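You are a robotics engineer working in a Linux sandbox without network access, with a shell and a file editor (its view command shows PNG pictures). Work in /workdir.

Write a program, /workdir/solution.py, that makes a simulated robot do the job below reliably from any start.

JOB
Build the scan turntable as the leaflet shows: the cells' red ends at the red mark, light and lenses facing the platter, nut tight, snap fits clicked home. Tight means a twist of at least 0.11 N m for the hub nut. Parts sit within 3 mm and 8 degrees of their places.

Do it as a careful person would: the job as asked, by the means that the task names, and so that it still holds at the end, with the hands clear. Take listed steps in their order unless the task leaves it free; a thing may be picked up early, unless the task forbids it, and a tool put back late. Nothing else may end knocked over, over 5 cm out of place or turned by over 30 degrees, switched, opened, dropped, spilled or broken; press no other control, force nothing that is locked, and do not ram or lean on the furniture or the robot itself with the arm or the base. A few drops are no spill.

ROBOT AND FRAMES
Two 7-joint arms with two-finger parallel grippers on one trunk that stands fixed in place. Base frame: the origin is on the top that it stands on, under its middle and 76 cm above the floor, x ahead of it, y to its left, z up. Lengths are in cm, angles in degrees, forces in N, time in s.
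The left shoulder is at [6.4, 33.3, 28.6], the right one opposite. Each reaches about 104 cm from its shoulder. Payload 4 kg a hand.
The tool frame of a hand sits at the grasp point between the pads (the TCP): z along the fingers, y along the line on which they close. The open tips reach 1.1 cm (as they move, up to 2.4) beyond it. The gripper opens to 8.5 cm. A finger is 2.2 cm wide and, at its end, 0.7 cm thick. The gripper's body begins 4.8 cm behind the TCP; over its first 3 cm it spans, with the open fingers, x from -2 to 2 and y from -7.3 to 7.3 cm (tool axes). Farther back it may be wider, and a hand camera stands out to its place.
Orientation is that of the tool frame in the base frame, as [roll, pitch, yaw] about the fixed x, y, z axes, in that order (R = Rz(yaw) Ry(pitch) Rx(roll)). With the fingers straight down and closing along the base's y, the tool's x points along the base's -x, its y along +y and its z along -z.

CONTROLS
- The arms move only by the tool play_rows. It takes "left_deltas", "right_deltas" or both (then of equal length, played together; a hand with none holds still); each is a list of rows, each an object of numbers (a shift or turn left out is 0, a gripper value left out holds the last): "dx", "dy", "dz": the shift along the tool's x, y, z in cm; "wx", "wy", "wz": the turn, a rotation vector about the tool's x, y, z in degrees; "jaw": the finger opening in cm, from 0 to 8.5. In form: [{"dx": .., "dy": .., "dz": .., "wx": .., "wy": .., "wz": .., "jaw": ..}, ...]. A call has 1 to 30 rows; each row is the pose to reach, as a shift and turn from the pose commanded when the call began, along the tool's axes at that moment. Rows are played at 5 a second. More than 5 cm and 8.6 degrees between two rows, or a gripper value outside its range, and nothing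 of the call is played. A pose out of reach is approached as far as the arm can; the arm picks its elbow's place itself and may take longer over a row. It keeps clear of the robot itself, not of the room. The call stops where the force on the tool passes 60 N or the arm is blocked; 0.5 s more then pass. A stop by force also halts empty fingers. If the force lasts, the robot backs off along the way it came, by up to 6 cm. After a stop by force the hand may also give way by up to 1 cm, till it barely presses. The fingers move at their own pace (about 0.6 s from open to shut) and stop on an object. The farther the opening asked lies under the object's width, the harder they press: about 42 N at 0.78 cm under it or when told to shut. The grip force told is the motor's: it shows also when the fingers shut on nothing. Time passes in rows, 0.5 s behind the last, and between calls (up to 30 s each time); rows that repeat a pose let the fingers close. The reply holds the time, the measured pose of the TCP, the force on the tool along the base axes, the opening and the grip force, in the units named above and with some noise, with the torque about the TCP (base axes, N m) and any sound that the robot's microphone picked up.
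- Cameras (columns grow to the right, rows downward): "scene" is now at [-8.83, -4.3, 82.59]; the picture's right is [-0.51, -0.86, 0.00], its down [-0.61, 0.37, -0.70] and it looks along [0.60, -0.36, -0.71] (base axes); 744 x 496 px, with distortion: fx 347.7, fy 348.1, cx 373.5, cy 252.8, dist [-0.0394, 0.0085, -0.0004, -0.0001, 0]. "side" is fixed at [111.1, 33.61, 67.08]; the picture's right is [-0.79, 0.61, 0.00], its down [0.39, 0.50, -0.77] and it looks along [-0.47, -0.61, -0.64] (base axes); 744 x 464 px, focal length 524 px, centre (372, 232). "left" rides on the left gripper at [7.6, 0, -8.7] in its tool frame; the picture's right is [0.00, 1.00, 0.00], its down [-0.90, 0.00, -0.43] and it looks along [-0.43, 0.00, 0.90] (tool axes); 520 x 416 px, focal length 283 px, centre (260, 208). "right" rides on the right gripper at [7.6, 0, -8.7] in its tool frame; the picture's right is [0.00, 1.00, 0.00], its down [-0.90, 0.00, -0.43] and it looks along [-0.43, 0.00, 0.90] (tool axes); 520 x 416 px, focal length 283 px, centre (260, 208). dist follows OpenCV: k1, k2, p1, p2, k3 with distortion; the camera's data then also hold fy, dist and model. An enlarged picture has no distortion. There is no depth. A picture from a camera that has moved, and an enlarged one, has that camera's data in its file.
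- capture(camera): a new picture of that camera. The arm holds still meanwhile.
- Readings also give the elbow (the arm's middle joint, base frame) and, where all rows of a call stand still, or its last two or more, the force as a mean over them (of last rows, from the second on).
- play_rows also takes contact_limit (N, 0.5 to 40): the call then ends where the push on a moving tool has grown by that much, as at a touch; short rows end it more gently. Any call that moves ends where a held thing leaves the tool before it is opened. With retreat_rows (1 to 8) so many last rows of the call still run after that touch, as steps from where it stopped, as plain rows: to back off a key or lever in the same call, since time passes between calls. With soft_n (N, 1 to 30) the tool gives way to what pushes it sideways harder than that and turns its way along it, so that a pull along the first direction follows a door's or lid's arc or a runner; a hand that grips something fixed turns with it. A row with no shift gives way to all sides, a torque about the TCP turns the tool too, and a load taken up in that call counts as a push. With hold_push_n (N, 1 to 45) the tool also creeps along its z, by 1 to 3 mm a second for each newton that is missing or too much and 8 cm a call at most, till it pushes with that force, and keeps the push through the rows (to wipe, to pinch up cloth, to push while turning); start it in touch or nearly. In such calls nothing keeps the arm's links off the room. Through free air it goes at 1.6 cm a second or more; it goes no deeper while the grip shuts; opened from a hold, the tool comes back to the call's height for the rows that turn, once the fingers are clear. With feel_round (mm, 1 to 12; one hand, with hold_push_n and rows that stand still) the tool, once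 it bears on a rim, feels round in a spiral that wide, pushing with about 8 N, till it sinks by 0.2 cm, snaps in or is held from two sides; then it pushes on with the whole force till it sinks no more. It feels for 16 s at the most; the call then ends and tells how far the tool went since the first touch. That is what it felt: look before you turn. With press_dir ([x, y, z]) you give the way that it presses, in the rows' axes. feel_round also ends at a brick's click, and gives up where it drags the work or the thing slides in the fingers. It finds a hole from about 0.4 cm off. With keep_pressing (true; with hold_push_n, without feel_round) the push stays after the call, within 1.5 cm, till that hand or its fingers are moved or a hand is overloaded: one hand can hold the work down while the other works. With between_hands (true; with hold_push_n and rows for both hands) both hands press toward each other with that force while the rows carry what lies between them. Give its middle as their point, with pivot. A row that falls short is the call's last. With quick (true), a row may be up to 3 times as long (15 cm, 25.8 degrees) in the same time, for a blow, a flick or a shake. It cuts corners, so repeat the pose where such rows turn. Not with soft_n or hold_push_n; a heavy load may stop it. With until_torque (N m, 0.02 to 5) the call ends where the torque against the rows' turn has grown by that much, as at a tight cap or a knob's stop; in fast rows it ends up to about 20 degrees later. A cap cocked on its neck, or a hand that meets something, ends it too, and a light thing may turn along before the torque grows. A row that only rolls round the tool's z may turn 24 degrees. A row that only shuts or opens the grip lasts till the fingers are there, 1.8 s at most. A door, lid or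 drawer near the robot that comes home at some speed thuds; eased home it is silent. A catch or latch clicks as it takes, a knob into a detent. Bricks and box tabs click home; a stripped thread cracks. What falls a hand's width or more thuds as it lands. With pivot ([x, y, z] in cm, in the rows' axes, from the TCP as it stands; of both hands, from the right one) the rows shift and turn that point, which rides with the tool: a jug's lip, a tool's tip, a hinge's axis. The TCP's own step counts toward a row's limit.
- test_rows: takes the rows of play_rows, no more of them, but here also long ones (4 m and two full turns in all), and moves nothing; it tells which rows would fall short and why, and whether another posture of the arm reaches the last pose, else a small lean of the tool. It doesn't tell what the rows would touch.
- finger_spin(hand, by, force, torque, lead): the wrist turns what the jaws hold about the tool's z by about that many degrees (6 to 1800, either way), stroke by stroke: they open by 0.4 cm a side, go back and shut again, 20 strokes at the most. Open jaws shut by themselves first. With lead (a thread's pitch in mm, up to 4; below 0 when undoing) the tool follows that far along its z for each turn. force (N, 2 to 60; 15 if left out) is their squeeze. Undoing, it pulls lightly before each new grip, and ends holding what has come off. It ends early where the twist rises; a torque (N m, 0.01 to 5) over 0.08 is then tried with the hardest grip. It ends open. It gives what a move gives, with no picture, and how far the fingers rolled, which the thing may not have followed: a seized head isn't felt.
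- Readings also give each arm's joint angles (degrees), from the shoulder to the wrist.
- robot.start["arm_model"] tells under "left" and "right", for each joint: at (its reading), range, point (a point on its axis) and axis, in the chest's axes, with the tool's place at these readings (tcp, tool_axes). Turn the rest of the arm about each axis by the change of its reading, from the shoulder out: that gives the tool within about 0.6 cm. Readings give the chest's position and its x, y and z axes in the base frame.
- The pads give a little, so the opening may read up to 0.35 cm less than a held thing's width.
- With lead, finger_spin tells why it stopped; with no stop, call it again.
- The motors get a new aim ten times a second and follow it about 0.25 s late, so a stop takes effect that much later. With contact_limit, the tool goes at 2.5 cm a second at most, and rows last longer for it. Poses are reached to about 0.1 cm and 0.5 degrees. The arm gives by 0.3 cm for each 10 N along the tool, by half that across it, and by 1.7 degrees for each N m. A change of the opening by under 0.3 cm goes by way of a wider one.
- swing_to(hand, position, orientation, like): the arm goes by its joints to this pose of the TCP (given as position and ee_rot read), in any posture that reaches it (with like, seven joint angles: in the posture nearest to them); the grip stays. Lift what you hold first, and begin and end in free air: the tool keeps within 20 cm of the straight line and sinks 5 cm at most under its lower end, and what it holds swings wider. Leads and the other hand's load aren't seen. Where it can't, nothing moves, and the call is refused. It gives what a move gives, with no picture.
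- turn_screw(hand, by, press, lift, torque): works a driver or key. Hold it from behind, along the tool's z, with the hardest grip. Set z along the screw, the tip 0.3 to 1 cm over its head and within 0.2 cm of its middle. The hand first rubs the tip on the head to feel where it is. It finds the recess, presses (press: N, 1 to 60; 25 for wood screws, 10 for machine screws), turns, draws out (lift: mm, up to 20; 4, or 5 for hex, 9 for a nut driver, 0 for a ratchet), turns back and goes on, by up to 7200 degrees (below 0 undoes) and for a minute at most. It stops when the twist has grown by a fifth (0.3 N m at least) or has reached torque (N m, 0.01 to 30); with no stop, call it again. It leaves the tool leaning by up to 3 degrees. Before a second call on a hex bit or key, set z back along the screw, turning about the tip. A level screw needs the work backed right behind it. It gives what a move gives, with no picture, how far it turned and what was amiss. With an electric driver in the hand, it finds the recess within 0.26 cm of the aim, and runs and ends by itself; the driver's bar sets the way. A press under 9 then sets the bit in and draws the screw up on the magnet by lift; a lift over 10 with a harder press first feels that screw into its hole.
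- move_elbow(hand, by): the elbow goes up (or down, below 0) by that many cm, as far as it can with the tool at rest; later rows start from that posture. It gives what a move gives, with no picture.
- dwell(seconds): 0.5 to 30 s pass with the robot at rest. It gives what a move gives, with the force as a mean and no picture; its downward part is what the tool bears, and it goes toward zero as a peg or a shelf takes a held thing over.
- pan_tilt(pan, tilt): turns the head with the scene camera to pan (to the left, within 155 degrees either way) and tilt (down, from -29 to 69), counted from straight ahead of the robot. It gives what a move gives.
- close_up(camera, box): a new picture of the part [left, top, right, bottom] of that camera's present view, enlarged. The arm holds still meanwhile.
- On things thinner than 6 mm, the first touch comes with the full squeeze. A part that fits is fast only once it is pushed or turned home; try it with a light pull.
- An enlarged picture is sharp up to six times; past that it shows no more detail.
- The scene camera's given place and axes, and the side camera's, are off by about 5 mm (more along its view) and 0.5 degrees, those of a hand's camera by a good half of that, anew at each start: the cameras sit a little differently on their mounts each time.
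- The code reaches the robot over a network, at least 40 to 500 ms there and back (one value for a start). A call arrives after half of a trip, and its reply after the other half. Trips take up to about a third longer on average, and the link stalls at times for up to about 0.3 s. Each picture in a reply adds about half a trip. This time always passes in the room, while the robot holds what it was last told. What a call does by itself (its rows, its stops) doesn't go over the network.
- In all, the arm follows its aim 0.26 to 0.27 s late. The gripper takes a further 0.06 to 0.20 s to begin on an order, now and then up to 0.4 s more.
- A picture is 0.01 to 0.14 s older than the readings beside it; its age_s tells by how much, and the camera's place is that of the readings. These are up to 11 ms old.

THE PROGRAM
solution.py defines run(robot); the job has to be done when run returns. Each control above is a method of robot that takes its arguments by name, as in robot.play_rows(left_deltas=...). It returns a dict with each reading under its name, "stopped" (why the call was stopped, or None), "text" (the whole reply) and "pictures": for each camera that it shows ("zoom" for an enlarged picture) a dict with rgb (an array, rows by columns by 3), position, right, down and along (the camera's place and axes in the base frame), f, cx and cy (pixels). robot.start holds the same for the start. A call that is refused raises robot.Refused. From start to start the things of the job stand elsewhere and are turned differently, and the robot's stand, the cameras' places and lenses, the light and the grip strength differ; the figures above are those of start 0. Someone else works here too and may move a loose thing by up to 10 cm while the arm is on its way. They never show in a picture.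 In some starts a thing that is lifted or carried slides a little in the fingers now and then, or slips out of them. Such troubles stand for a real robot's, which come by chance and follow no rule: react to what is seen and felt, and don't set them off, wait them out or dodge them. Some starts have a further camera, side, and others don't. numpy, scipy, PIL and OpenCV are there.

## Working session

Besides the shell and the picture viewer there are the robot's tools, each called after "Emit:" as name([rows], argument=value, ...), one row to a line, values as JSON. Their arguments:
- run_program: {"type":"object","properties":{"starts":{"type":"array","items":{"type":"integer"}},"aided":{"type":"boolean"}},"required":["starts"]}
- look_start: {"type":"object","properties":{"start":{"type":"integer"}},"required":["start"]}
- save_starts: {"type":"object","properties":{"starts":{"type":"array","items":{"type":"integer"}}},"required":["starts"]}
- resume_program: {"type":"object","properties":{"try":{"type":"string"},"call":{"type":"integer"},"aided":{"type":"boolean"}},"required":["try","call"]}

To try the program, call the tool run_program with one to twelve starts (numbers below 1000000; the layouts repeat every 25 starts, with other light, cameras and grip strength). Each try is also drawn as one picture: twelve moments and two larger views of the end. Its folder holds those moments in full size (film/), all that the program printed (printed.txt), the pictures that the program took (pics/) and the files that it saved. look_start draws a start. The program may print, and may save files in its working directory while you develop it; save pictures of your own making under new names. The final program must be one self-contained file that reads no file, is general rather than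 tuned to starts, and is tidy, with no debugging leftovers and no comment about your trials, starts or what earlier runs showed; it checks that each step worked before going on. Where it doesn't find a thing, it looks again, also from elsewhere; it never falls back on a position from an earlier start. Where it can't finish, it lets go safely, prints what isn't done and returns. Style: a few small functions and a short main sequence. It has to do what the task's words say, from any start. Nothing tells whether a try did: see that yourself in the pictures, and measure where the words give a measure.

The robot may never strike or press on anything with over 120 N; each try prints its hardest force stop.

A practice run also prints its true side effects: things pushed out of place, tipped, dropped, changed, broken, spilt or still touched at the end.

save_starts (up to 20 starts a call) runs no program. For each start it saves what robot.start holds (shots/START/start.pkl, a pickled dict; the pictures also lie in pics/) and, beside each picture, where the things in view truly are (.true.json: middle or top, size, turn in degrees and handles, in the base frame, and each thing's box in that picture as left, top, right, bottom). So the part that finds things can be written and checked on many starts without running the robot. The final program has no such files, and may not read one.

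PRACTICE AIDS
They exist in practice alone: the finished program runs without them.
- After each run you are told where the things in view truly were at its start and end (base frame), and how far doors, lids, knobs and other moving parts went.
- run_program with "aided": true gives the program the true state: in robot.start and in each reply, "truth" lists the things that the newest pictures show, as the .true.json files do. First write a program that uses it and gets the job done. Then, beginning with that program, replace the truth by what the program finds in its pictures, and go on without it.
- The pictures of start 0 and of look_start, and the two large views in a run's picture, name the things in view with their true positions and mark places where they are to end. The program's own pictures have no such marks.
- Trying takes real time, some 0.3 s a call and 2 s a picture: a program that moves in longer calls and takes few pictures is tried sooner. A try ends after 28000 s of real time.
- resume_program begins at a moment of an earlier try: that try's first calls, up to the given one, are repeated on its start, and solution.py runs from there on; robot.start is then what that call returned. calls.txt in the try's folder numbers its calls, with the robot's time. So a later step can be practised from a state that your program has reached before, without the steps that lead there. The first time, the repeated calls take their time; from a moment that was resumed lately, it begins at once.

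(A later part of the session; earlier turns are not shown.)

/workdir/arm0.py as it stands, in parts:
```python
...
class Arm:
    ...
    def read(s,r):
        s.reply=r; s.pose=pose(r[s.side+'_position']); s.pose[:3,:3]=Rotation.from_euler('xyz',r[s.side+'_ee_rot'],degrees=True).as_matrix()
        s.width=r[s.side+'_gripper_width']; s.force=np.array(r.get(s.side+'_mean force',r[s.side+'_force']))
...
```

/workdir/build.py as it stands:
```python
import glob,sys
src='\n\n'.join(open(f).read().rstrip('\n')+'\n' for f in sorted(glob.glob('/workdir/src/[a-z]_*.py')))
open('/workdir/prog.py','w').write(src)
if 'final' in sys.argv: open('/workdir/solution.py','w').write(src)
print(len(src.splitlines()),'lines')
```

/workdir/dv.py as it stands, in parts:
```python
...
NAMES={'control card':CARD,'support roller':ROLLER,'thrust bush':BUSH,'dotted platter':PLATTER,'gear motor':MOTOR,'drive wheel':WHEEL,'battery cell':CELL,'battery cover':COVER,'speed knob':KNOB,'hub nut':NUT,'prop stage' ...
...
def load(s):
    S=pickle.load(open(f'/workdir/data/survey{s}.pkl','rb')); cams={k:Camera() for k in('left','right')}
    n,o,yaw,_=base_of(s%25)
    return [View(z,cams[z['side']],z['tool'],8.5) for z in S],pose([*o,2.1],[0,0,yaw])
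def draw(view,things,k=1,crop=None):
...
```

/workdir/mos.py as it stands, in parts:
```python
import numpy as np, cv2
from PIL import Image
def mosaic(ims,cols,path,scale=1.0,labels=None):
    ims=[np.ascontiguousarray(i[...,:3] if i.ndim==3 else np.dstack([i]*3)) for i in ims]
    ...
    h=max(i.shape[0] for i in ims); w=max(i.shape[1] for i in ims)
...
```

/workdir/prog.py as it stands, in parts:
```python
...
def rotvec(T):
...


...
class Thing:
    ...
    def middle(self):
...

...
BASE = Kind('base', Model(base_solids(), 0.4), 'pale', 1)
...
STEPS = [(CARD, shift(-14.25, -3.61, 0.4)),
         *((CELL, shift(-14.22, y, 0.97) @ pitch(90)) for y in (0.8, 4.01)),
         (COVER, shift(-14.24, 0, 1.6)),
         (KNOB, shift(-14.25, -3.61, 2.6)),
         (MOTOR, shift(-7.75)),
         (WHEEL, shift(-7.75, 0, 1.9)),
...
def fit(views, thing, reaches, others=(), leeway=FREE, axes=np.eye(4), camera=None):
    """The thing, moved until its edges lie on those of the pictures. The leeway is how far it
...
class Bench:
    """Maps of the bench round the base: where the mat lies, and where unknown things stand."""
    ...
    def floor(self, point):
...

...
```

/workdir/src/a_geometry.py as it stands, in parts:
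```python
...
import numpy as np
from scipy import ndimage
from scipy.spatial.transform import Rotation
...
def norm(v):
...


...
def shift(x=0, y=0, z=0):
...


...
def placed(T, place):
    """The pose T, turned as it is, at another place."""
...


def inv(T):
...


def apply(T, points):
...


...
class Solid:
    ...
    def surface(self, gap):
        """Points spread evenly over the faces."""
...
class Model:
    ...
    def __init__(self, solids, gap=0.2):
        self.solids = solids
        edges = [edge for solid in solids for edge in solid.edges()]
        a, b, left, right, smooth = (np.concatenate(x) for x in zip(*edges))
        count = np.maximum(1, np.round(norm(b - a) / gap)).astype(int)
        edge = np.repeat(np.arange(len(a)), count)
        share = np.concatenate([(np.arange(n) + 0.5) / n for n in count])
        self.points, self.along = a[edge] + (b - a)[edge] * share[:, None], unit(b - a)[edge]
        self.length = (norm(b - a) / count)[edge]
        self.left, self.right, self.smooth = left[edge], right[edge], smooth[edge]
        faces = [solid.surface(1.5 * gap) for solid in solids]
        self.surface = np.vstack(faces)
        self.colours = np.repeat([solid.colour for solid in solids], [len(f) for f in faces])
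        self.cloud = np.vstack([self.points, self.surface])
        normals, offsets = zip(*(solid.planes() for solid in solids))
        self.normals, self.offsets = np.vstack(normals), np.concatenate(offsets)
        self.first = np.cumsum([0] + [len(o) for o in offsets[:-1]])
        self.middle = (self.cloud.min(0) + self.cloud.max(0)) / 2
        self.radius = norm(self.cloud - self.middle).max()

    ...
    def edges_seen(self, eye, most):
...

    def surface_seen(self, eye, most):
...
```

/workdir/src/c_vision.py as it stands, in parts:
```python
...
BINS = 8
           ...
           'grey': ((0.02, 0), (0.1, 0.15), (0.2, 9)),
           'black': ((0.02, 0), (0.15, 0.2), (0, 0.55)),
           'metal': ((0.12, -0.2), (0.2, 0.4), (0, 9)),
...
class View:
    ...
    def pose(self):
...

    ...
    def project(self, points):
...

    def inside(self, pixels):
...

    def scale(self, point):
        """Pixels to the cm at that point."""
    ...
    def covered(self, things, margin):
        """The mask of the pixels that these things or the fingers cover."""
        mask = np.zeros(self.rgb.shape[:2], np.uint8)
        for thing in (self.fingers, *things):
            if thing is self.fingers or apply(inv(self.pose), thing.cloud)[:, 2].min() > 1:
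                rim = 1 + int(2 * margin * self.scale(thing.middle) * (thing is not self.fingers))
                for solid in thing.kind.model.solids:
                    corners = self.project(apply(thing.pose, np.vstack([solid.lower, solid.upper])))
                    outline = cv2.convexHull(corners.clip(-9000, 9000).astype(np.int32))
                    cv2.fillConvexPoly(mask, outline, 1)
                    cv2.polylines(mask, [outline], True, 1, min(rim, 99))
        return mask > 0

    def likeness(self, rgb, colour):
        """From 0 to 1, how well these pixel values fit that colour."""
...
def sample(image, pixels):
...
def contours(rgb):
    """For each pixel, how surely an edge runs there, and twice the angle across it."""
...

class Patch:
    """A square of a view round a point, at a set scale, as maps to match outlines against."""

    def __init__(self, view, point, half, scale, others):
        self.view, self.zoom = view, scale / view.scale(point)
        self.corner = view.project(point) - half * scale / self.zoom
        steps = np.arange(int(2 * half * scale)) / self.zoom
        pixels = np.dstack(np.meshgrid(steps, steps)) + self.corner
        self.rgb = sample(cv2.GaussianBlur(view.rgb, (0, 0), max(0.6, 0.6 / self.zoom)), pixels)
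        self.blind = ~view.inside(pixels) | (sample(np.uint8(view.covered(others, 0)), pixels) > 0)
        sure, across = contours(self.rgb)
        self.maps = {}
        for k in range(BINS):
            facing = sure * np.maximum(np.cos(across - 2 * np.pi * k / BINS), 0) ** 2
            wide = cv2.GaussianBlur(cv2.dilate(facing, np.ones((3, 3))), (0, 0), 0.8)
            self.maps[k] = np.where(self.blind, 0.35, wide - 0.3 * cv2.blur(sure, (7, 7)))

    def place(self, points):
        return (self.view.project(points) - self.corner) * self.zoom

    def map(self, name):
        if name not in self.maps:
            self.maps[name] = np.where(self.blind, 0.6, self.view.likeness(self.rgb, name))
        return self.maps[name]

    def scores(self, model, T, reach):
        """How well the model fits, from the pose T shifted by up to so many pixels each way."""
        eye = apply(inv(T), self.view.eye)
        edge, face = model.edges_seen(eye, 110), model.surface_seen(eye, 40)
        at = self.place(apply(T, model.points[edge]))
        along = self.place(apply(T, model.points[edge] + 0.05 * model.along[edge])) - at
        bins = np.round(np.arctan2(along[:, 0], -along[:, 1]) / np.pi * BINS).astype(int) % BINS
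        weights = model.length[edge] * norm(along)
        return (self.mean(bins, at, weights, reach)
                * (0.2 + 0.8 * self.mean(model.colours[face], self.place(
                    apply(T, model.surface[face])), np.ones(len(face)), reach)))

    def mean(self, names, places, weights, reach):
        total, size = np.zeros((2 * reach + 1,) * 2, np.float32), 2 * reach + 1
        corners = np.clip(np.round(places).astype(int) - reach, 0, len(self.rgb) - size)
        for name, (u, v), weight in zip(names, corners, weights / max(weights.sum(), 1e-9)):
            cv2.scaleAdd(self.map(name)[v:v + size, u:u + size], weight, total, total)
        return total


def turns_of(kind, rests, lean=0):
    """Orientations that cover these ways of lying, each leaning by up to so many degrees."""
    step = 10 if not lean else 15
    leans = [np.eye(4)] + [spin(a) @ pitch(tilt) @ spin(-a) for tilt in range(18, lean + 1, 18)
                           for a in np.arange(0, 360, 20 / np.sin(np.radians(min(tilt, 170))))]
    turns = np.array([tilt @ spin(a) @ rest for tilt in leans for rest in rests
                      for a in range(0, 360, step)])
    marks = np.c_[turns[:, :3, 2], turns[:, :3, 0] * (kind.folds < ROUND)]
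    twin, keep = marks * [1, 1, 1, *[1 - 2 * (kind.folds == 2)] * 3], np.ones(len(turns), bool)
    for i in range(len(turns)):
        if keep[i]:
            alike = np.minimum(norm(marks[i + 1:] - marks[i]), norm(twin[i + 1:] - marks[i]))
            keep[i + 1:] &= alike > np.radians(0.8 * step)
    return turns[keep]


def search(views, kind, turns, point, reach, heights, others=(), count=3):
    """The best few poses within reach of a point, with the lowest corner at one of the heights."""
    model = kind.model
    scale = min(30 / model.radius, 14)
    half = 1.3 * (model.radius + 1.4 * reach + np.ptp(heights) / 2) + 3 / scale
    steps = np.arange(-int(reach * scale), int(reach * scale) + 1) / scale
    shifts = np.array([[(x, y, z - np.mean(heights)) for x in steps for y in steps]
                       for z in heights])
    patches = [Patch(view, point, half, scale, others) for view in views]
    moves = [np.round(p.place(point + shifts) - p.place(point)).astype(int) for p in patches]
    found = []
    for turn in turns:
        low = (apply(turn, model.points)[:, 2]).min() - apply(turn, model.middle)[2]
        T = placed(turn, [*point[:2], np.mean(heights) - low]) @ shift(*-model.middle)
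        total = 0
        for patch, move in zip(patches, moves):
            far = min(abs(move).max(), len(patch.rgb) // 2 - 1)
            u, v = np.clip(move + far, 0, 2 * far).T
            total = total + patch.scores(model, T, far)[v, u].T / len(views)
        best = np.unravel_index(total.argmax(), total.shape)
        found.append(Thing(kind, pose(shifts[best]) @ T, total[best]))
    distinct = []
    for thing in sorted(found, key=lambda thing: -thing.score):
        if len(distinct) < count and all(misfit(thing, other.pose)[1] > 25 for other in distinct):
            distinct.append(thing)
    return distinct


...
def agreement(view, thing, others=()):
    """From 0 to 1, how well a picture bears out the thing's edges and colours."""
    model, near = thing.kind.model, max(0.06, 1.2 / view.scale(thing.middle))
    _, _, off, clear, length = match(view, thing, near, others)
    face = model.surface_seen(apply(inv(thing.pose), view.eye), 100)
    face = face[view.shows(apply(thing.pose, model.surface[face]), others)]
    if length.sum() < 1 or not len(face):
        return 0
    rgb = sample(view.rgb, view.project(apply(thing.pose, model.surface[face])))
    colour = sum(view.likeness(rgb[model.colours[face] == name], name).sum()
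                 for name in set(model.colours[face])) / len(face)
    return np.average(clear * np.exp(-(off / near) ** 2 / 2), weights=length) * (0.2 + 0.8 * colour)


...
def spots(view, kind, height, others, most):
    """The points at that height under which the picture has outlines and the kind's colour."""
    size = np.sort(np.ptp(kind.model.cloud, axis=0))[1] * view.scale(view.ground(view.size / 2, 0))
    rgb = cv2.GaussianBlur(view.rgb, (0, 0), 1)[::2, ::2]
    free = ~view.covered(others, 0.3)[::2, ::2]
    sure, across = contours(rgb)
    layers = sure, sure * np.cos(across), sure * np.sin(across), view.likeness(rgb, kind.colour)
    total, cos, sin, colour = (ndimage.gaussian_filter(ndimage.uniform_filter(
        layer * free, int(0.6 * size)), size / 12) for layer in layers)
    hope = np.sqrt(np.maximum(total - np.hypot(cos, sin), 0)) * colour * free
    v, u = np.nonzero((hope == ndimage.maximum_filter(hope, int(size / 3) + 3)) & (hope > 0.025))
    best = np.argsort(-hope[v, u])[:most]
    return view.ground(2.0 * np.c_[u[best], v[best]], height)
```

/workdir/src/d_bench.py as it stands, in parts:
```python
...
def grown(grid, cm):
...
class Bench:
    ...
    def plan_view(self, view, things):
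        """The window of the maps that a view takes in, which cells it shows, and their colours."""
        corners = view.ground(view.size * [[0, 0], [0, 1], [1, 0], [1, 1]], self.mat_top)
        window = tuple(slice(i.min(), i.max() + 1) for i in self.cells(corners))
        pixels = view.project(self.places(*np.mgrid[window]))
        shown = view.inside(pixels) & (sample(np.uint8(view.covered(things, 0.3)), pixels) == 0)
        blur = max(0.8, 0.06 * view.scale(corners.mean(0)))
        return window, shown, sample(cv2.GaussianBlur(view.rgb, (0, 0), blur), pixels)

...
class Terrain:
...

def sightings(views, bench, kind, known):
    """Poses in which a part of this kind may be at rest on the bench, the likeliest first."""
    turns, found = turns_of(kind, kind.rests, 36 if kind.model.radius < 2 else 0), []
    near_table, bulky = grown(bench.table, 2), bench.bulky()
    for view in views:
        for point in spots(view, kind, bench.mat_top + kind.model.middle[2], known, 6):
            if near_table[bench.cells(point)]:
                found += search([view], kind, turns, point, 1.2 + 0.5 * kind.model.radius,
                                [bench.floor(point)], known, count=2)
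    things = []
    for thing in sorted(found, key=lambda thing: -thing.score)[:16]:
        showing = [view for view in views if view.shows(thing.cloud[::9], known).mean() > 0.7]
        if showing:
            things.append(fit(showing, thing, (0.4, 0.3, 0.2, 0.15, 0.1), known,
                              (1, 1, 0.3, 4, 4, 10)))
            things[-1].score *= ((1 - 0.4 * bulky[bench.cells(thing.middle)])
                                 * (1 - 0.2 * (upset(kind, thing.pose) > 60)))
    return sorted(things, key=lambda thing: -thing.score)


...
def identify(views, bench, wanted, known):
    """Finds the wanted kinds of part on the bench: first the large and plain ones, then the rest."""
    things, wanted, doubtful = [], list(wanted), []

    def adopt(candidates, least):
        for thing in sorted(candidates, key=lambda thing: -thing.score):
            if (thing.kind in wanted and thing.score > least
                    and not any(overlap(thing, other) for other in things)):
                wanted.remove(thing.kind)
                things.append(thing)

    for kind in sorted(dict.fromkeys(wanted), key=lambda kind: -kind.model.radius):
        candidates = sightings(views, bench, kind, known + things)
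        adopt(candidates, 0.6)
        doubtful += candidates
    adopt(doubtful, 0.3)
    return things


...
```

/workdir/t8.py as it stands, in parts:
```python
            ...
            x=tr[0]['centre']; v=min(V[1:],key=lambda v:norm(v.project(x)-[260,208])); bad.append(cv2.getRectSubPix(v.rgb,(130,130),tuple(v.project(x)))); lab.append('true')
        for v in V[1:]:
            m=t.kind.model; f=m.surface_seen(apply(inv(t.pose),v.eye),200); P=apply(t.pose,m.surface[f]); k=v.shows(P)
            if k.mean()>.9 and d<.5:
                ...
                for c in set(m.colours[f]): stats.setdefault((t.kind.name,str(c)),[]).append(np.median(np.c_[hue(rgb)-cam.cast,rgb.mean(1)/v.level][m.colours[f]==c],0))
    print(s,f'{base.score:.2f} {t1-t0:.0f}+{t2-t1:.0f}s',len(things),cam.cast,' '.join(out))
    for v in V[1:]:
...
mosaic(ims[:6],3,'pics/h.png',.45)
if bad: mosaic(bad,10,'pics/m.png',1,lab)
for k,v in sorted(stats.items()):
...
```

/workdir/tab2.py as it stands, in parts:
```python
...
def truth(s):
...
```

View /workdir/pics/m.png

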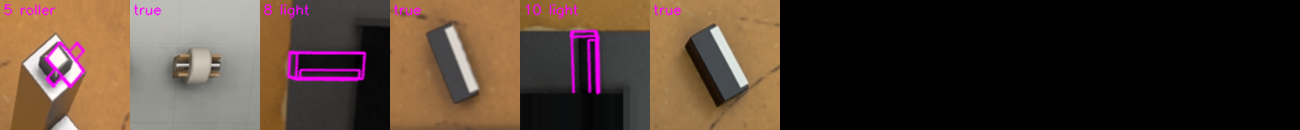

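```bash
cd /workdir && python - <<'E'
s=open('/workdir/src/c_vision.py').read()
a=s.index("class Patch:"); b=s.index("def turns_of(")
s=s[:a]+'''class Patch:
    """A square of a view round a point, at a set scale, as maps to match a model against."""

    def __init__(self, view, model, point, half, scale, others):
        self.view, self.model, self.zoom = view, model, scale / view.scale(point)
        self.corner = view.project(point) - half * scale / self.zoom
        steps = np.arange(int(2 * half * scale)) / self.zoom
        pixels = np.dstack(np.meshgrid(steps, steps)) + self.corner
        rgb = sample(cv2.GaussianBlur(view.rgb, (0, 0), max(0.6, 0.6 / self.zoom)), pixels)
        blind = ~view.inside(pixels) | (sample(view.covered(others, 0), pixels) > 0)
        sure, across = contours(rgb)
        facing = [sure * np.maximum(np.cos(across - 2 * np.pi * k / BINS), 0) ** 2
                  for k in range(BINS)]
        edges = [cv2.GaussianBlur(cv2.dilate(f, np.ones((3, 3))), (0, 0), 0.8) for f in facing]
        self.edges = np.where(blind, 0.25, edges - 0.3 * cv2.blur(sure, (7, 7)))
        self.colours = np.where(blind, 0.6, [view.likeness(rgb, name) for name in model.palette])

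    def place(self, points):
        return (self.view.project(points) - self.corner) * self.zoom

    def scores(self, T, reach):
        """How well the model fits, from the pose T shifted by up to so many pixels each way."""
        model, eye = self.model, apply(inv(T), self.view.eye)
        edge, face = model.edges_seen(eye, 80), model.surface_seen(eye, 30)
        at = self.place(apply(T, model.points[edge]))
        along = self.place(apply(T, model.points[edge] + 0.05 * model.along[edge])) - at
        bins = np.round(np.arctan2(along[:, 0], -along[:, 1]) / np.pi * BINS).astype(int) % BINS
        colour = slid(self.colours, model.colours[face], self.place(apply(T, model.surface[face])),
                      np.ones(len(face)), reach)
        return (0.2 + 0.8 * colour) * slid(self.edges, bins, at, model.length[edge] * norm(along),
                                           reach)


def slid(maps, layers, places, weights, reach):
    """The weighted mean of the maps at these places, for each shift of them all within reach."""
    windows = sliding_window_view(maps, (2 * reach + 1,) * 2, axis=(1, 2))
    u, v = np.clip(np.round(places).astype(int) - reach, 0, windows.shape[1] - 1).T
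    return np.tensordot(np.float32(weights / max(weights.sum(), 1e-9)), windows[layers, v, u], 1)


'''+s[b:]
s=s.replace('''    scale = min(30 / model.radius, 14)''','''    scale, level = min(28 / model.radius, 12), np.mean(heights)''')
s=s.replace('''    shifts = np.array([[(x, y, z - np.mean(heights)) for x in steps for y in steps]
                       for z in heights])
    patches = [Patch(view, point, half, scale, others) for view in views]
''','''    shifts = np.stack(np.meshgrid(steps, steps, heights - level), -1).reshape(-1, 3)
    patches = [Patch(view, model, point, half, scale, others) for view in views]
''')
s=s.replace('''    found = []
    for turn in turns:''','''    reaches = [min(abs(move).max(), int(half * scale) - 2) for move in moves]
    cells = [np.clip(move + far, 0, 2 * far) @ [1, 2 * far + 1] for move, far in zip(moves, reaches)]
    found = []
    for turn in turns:''')
a=s.index("        T = placed(turn, [*point[:2]"); b=s.index("    distinct = []")
s=s[:a]+'''        T = placed(turn, [*point[:2], level - low]) @ shift(*-model.middle)
        total = sum(patch.scores(T, far).ravel()[cell]
                    for patch, far, cell in zip(patches, reaches, cells)) / len(views)
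        found.append(Thing(kind, pose(shifts[total.argmax()]) @ T, total.max()))
'''+s[b:]
s=s.replace("        return mask > 0\n","        return mask\n").replace("free = ~view.covered(others, 0.3)[::2, ::2]","free = 1 - view.covered(others, 0.3)[::2, ::2]")
s=s.replace('''    colour = sum(view.likeness(rgb[model.colours[face] == name], name).sum()
                 for name in set(model.colours[face])) / len(face)''','''    colour = np.choose(model.colours[face], [view.likeness(rgb, c) for c in model.palette]).mean()''')
s=s.replace("'black': ((0.02, 0), (0.15, 0.2), (0, 0.55))","'black': ((0.02, 0), (0.15, 0.2), (0, 0.62))")
s=s.replace("    step = 10 if not lean else 15\n","    step = 12 if not lean else 18\n")
s=s.replace('''        for thing in (self.fingers, *things):
            if thing is self.fingers or apply(inv(self.pose), thing.cloud)[:, 2].min() > 1:
                rim = 1 + int(2 * margin * self.scale(thing.middle) * (thing is not self.fingers))
                for solid in thing.kind.model.solids:
                    corners = self.project(apply(thing.pose, np.vstack([solid.lower, solid.upper])))
                    outline = cv2.convexHull(corners.clip(-9000, 9000).astype(np.int32))
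                    cv2.fillConvexPoly(mask, outline, 1)
                    cv2.polylines(mask, [outline], True, 1, min(rim, 99))
''','''        for thing in (self.fingers, *things):
            model, rim = thing.kind.model, 1 + int(2 * margin * min(self.scale(thing.middle), 50))
            corners = apply(thing.pose, model.corners)
            ahead, pixels = (corners - self.eye) @ self.pose[:3, 2] > 0.1, self.project(corners)
            if self.inside(pixels).any() or ahead.all() and self.inside(pixels.mean(0)):
                for i in np.split(np.arange(len(corners)), model.first_corner[1:]):
                    outline = cv2.convexHull(np.int32(pixels[i].clip(-9000, 9000)))
                    cv2.fillConvexPoly(mask, outline, 1)
                    cv2.polylines(mask, [outline], True, 1, rim)
''')
open('/workdir/src/c_vision.py','w').write(s)
s=open('/workdir/src/a_geometry.py').read()
s=s.replace('''        self.colours = np.repeat([solid.colour for solid in solids], [len(f) for f in faces])
''','''        self.palette, colours = np.unique([solid.colour for solid in solids], return_inverse=True)
        self.colours = np.repeat(colours, [len(face) for face in faces])
        self.corners = np.vstack([ring for solid in solids for ring in (solid.lower, solid.upper)])
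        self.first_corner = np.cumsum([0] + [2 * len(solid.lower) for solid in solids[:-1]])
''').replace("from scipy import ndimage","from numpy.lib.stride_tricks import sliding_window_view\nfrom scipy import ndimage")
open('/workdir/src/a_geometry.py','w').write(s)
s=open('/workdir/src/d_bench.py').read()
s=s.replace("sample(np.uint8(view.covered(things, 0.3)), pixels)","sample(view.covered(things, 0.3), pixels)")
s=s.replace('''def sightings(views, bench, kind, known):
    """Poses in which a part of this kind may be at rest on the bench, the likeliest first."""
    turns, found = turns_of(kind, kind.rests, 36 if kind.model.radius < 2 else 0), []
    near_table, bulky = grown(bench.table, 2), bench.bulky()
''','''def sightings(views, bench, kind, turns, known):
    """Poses in which a part of this kind may be at rest on the bench, the likeliest first."""
    near_table, bulky, found = grown(bench.table, 1), bench.bulky(), []
''')
s=s.replace('''    for kind in sorted(dict.fromkeys(wanted), key=lambda kind: -kind.model.radius):
        candidates = sightings(views, bench, kind, known + things)
        adopt(candidates, 0.6)
        doubtful += candidates
''','''    for thorough in (False, True):
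        for kind in sorted(dict.fromkeys(wanted), key=lambda kind: -kind.model.radius):
            turns = (turns_of(kind, kind.rests, 36 if kind.model.radius < 2 else 0) if thorough
                     else turns_of(kind, kind.rests[:1]))
            if thorough and len(kind.rests) == 1:
                turns = turns_of(kind, kind.rests, 18 if kind.model.radius > 2 else 36)
            candidates = sightings(views, bench, kind, turns, known + things)
            adopt(candidates, 0.6)
            doubtful += candidates
''')
open('/workdir/src/d_bench.py','w').write(s)
s=open('/workdir/t8.py').read()
a=s.index("        for v in V[1:]:\n            m=t.kind"); b=s.index("    print(s,")
s=s[:a]+s[b:]
a=s.index("    for v in V[1:]:\n        w,sh"); b=s.index("    H=bench")
s=s[:a]+s[b:]
s=s.replace("' '.join(out))","' '.join(out),[k.name for k,_ in STEPS if [t.kind for t in things].count(k)<[q for q,_ in STEPS].count(k)])").replace("'pics/m.png'","f'pics/m{sys.argv[1]}.png'")
open('/workdir/t8.py','w').write(s)
E
python build.py; python t8.py 2 3 4 5 6 8 10 > o1.txt & python t8.py 13 14 16 17 21 22 23; wait; cat o1.txt
```

```text
903 lines
13 0.64 1+39s 17 [ 0.01 -0.05]  []
14 0.64 1+26s 17 [-0.03 -0.01] mast 0.63 !3 []
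16 0.68 1+30s 17 [-0.02 -0.01]  []
17 0.63 1+34s 17 [-0.04 -0.01]  []
21 0.66 1+22s 17 [-0.04  0.02] card 0.39 []
22 0.66 1+29s 17 [ 0.02 -0.04] head 0.44 []
23 0.66 1+35s 17 [-0.02 -0.02]  []
2 0.63 1+27s 17 [-0.05 -0.01]  []
3 0.65 1+30s 17 [-0.02 -0.01]  []
4 0.65 1+37s 17 [ 0.04 -0.05] moto 0.43 []
5 0.70 1+37s 17 [ 0.02 -0.04] roll 0.56 !46 head 0.48 []
6 0.63 1+31s 17 [-0.01 -0.04]  []
8 0.65 1+41s 16 [0.01 0.  ] ligh 0.54 !100 mast 0.49 !2 ['cover']
10 0.62 1+32s 17 [-0.06  0.01] ligh 0.53 !99 knob 0.43 []
```

```bash
cd /workdir && cat > t9.py <<'E'
from dv import *
KIND={k.name:k for k,_ in STEPS}
ims=[]
for a in sys.argv[1:]:
    s,name=a.split(':'); s=int(s); V,B=load(s); cam=V[2].camera; V=[v for v in V if v.camera is cam]
    Bp,cam.mount,cam.cast,found=pickle.load(open(f'data/found{s}.pkl','rb')); base=Thing(BASE,Bp); bench=Bench(base,V,[])
    x=[t for t in truth(s) if name in t['name']][0]; kind=NAMES[x['name']]; c=np.array(x['centre'])
    print(a,x['centre'],x['yaw'],x['tilt'],[(p[:3,3],rotvec(p),round(sc,2)) for n,p,sc in found if n==kind.name])
    for v in V[1:]:
        if v.inside(v.project(c)):
            P=spots(v,kind,.9+kind.model.middle[2],[base],20); d=norm((P-c)[:,:2])
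            r=search([v],kind,turns_of(kind,kind.rests),c,2,[bench.floor(c)],[base],1)[0]; f=fit([v],r,(.4,.3,.2,.15,.1),[base],(1,1,.3,4,4,10))
            print('   ',v.project(c).round(),'seed',d.argmin() if len(d) else None,d.min().round(1) if len(d) else None,f'search {r.score:.2f} fit {f.score:.2f}',f.middle-c,'level',v.level)
            ims.append(draw(v,[f],1,240))
mosaic(ims,6,'pics/m.png')
E
python t9.py 8:light 10:light 8:cover 8:mast 14:mast 5:mast 21:card
```

```text
8:light [18.2, 76.8, 1.0] -114.0 0 [(array([69.46, -9.32, -0.58]), array([ -10.51,   -0.86, -134.78]), np.float64(0.54))]
    [213. 194.] seed 4 1.8 search 0.52 fit 0.43 [-0.03  0.05  0.1 ] level 152.0
10:light [85.0, 9.9, 1.0] 164.0 0 [(array([  5.14, -48.26,  -0.49]), array([ 11.64,  -3.12, 134.41]), np.float64(0.53))]
    [431. 194.] seed 3 1.5 search 0.47 fit 0.49 [-0.08 -0.16  0.43] level 130.33333333333334
    [ 60. 189.] seed 1 1.7 search 0.51 fit 0.53 [-0.    0.07 -0.03] level 146.0
8:cover [60.2, 23.3, 2.2] -45.0 0 []
    [292. 397.] seed 0 3.9 search 0.48 fit 0.73 [0.07 0.07 0.12] level 168.33333333333334
    [297.  16.] seed 1 0.9 search 0.37 fit 0.54 [-0.18 -0.36  0.71] level 167.0
8:mast [8.9, 73.2, 1.0] 29.0 90 [(array([13.64, 67.88,  1.78]), array([-48.11, -78.05, -46.72]), np.float64(0.49))]
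    [347. 392.] seed 2 1.0 search 0.36 fit 0.21 [0.66 0.67 0.87] level 132.0
    [ 73. 131.] seed 4 2.3 search 0.48 fit 0.55 [-0.35 -0.02 -0.45] level 152.0
14:mast [86.3, 13.2, 6.7] 21.0 0 [(array([88.1 , 13.84,  0.27]), array([   2.01,   -0.66, -159.26]), np.float64(0.63))]
    [438. 106.] seed 1 0.6 search 0.51 fit 0.56 [-0.06  0.02 -0.39] level 143.33333333333334
    [25. 87.] seed 0 1.2 search 0.28 fit 0.49 [-0.13 -0.02  0.04] level 159.0
5:mast [90.6, -6.9, 6.7] 86.0 0 [(array([90.61, -5.48, -0.05]), array([ 0.41, -0.07, 86.72]), np.float64(0.57))]
    [247. 128.] seed 3 0.8 search 0.47 fit 0.57 [-0.04  0.11 -0.04] level 158.66666666666666
21:card [80.5, 9.6, 2.3] 103.0 13 [(array([80.24,  9.76,  0.26]), array([ 16.7 ,   3.51, 103.39]), np.float64(0.39))]
    [333. 340.] seed 0 1.2 search 0.29 fit 0.41 [ 0.   -0.16 -0.78] level 161.33333333333334
```

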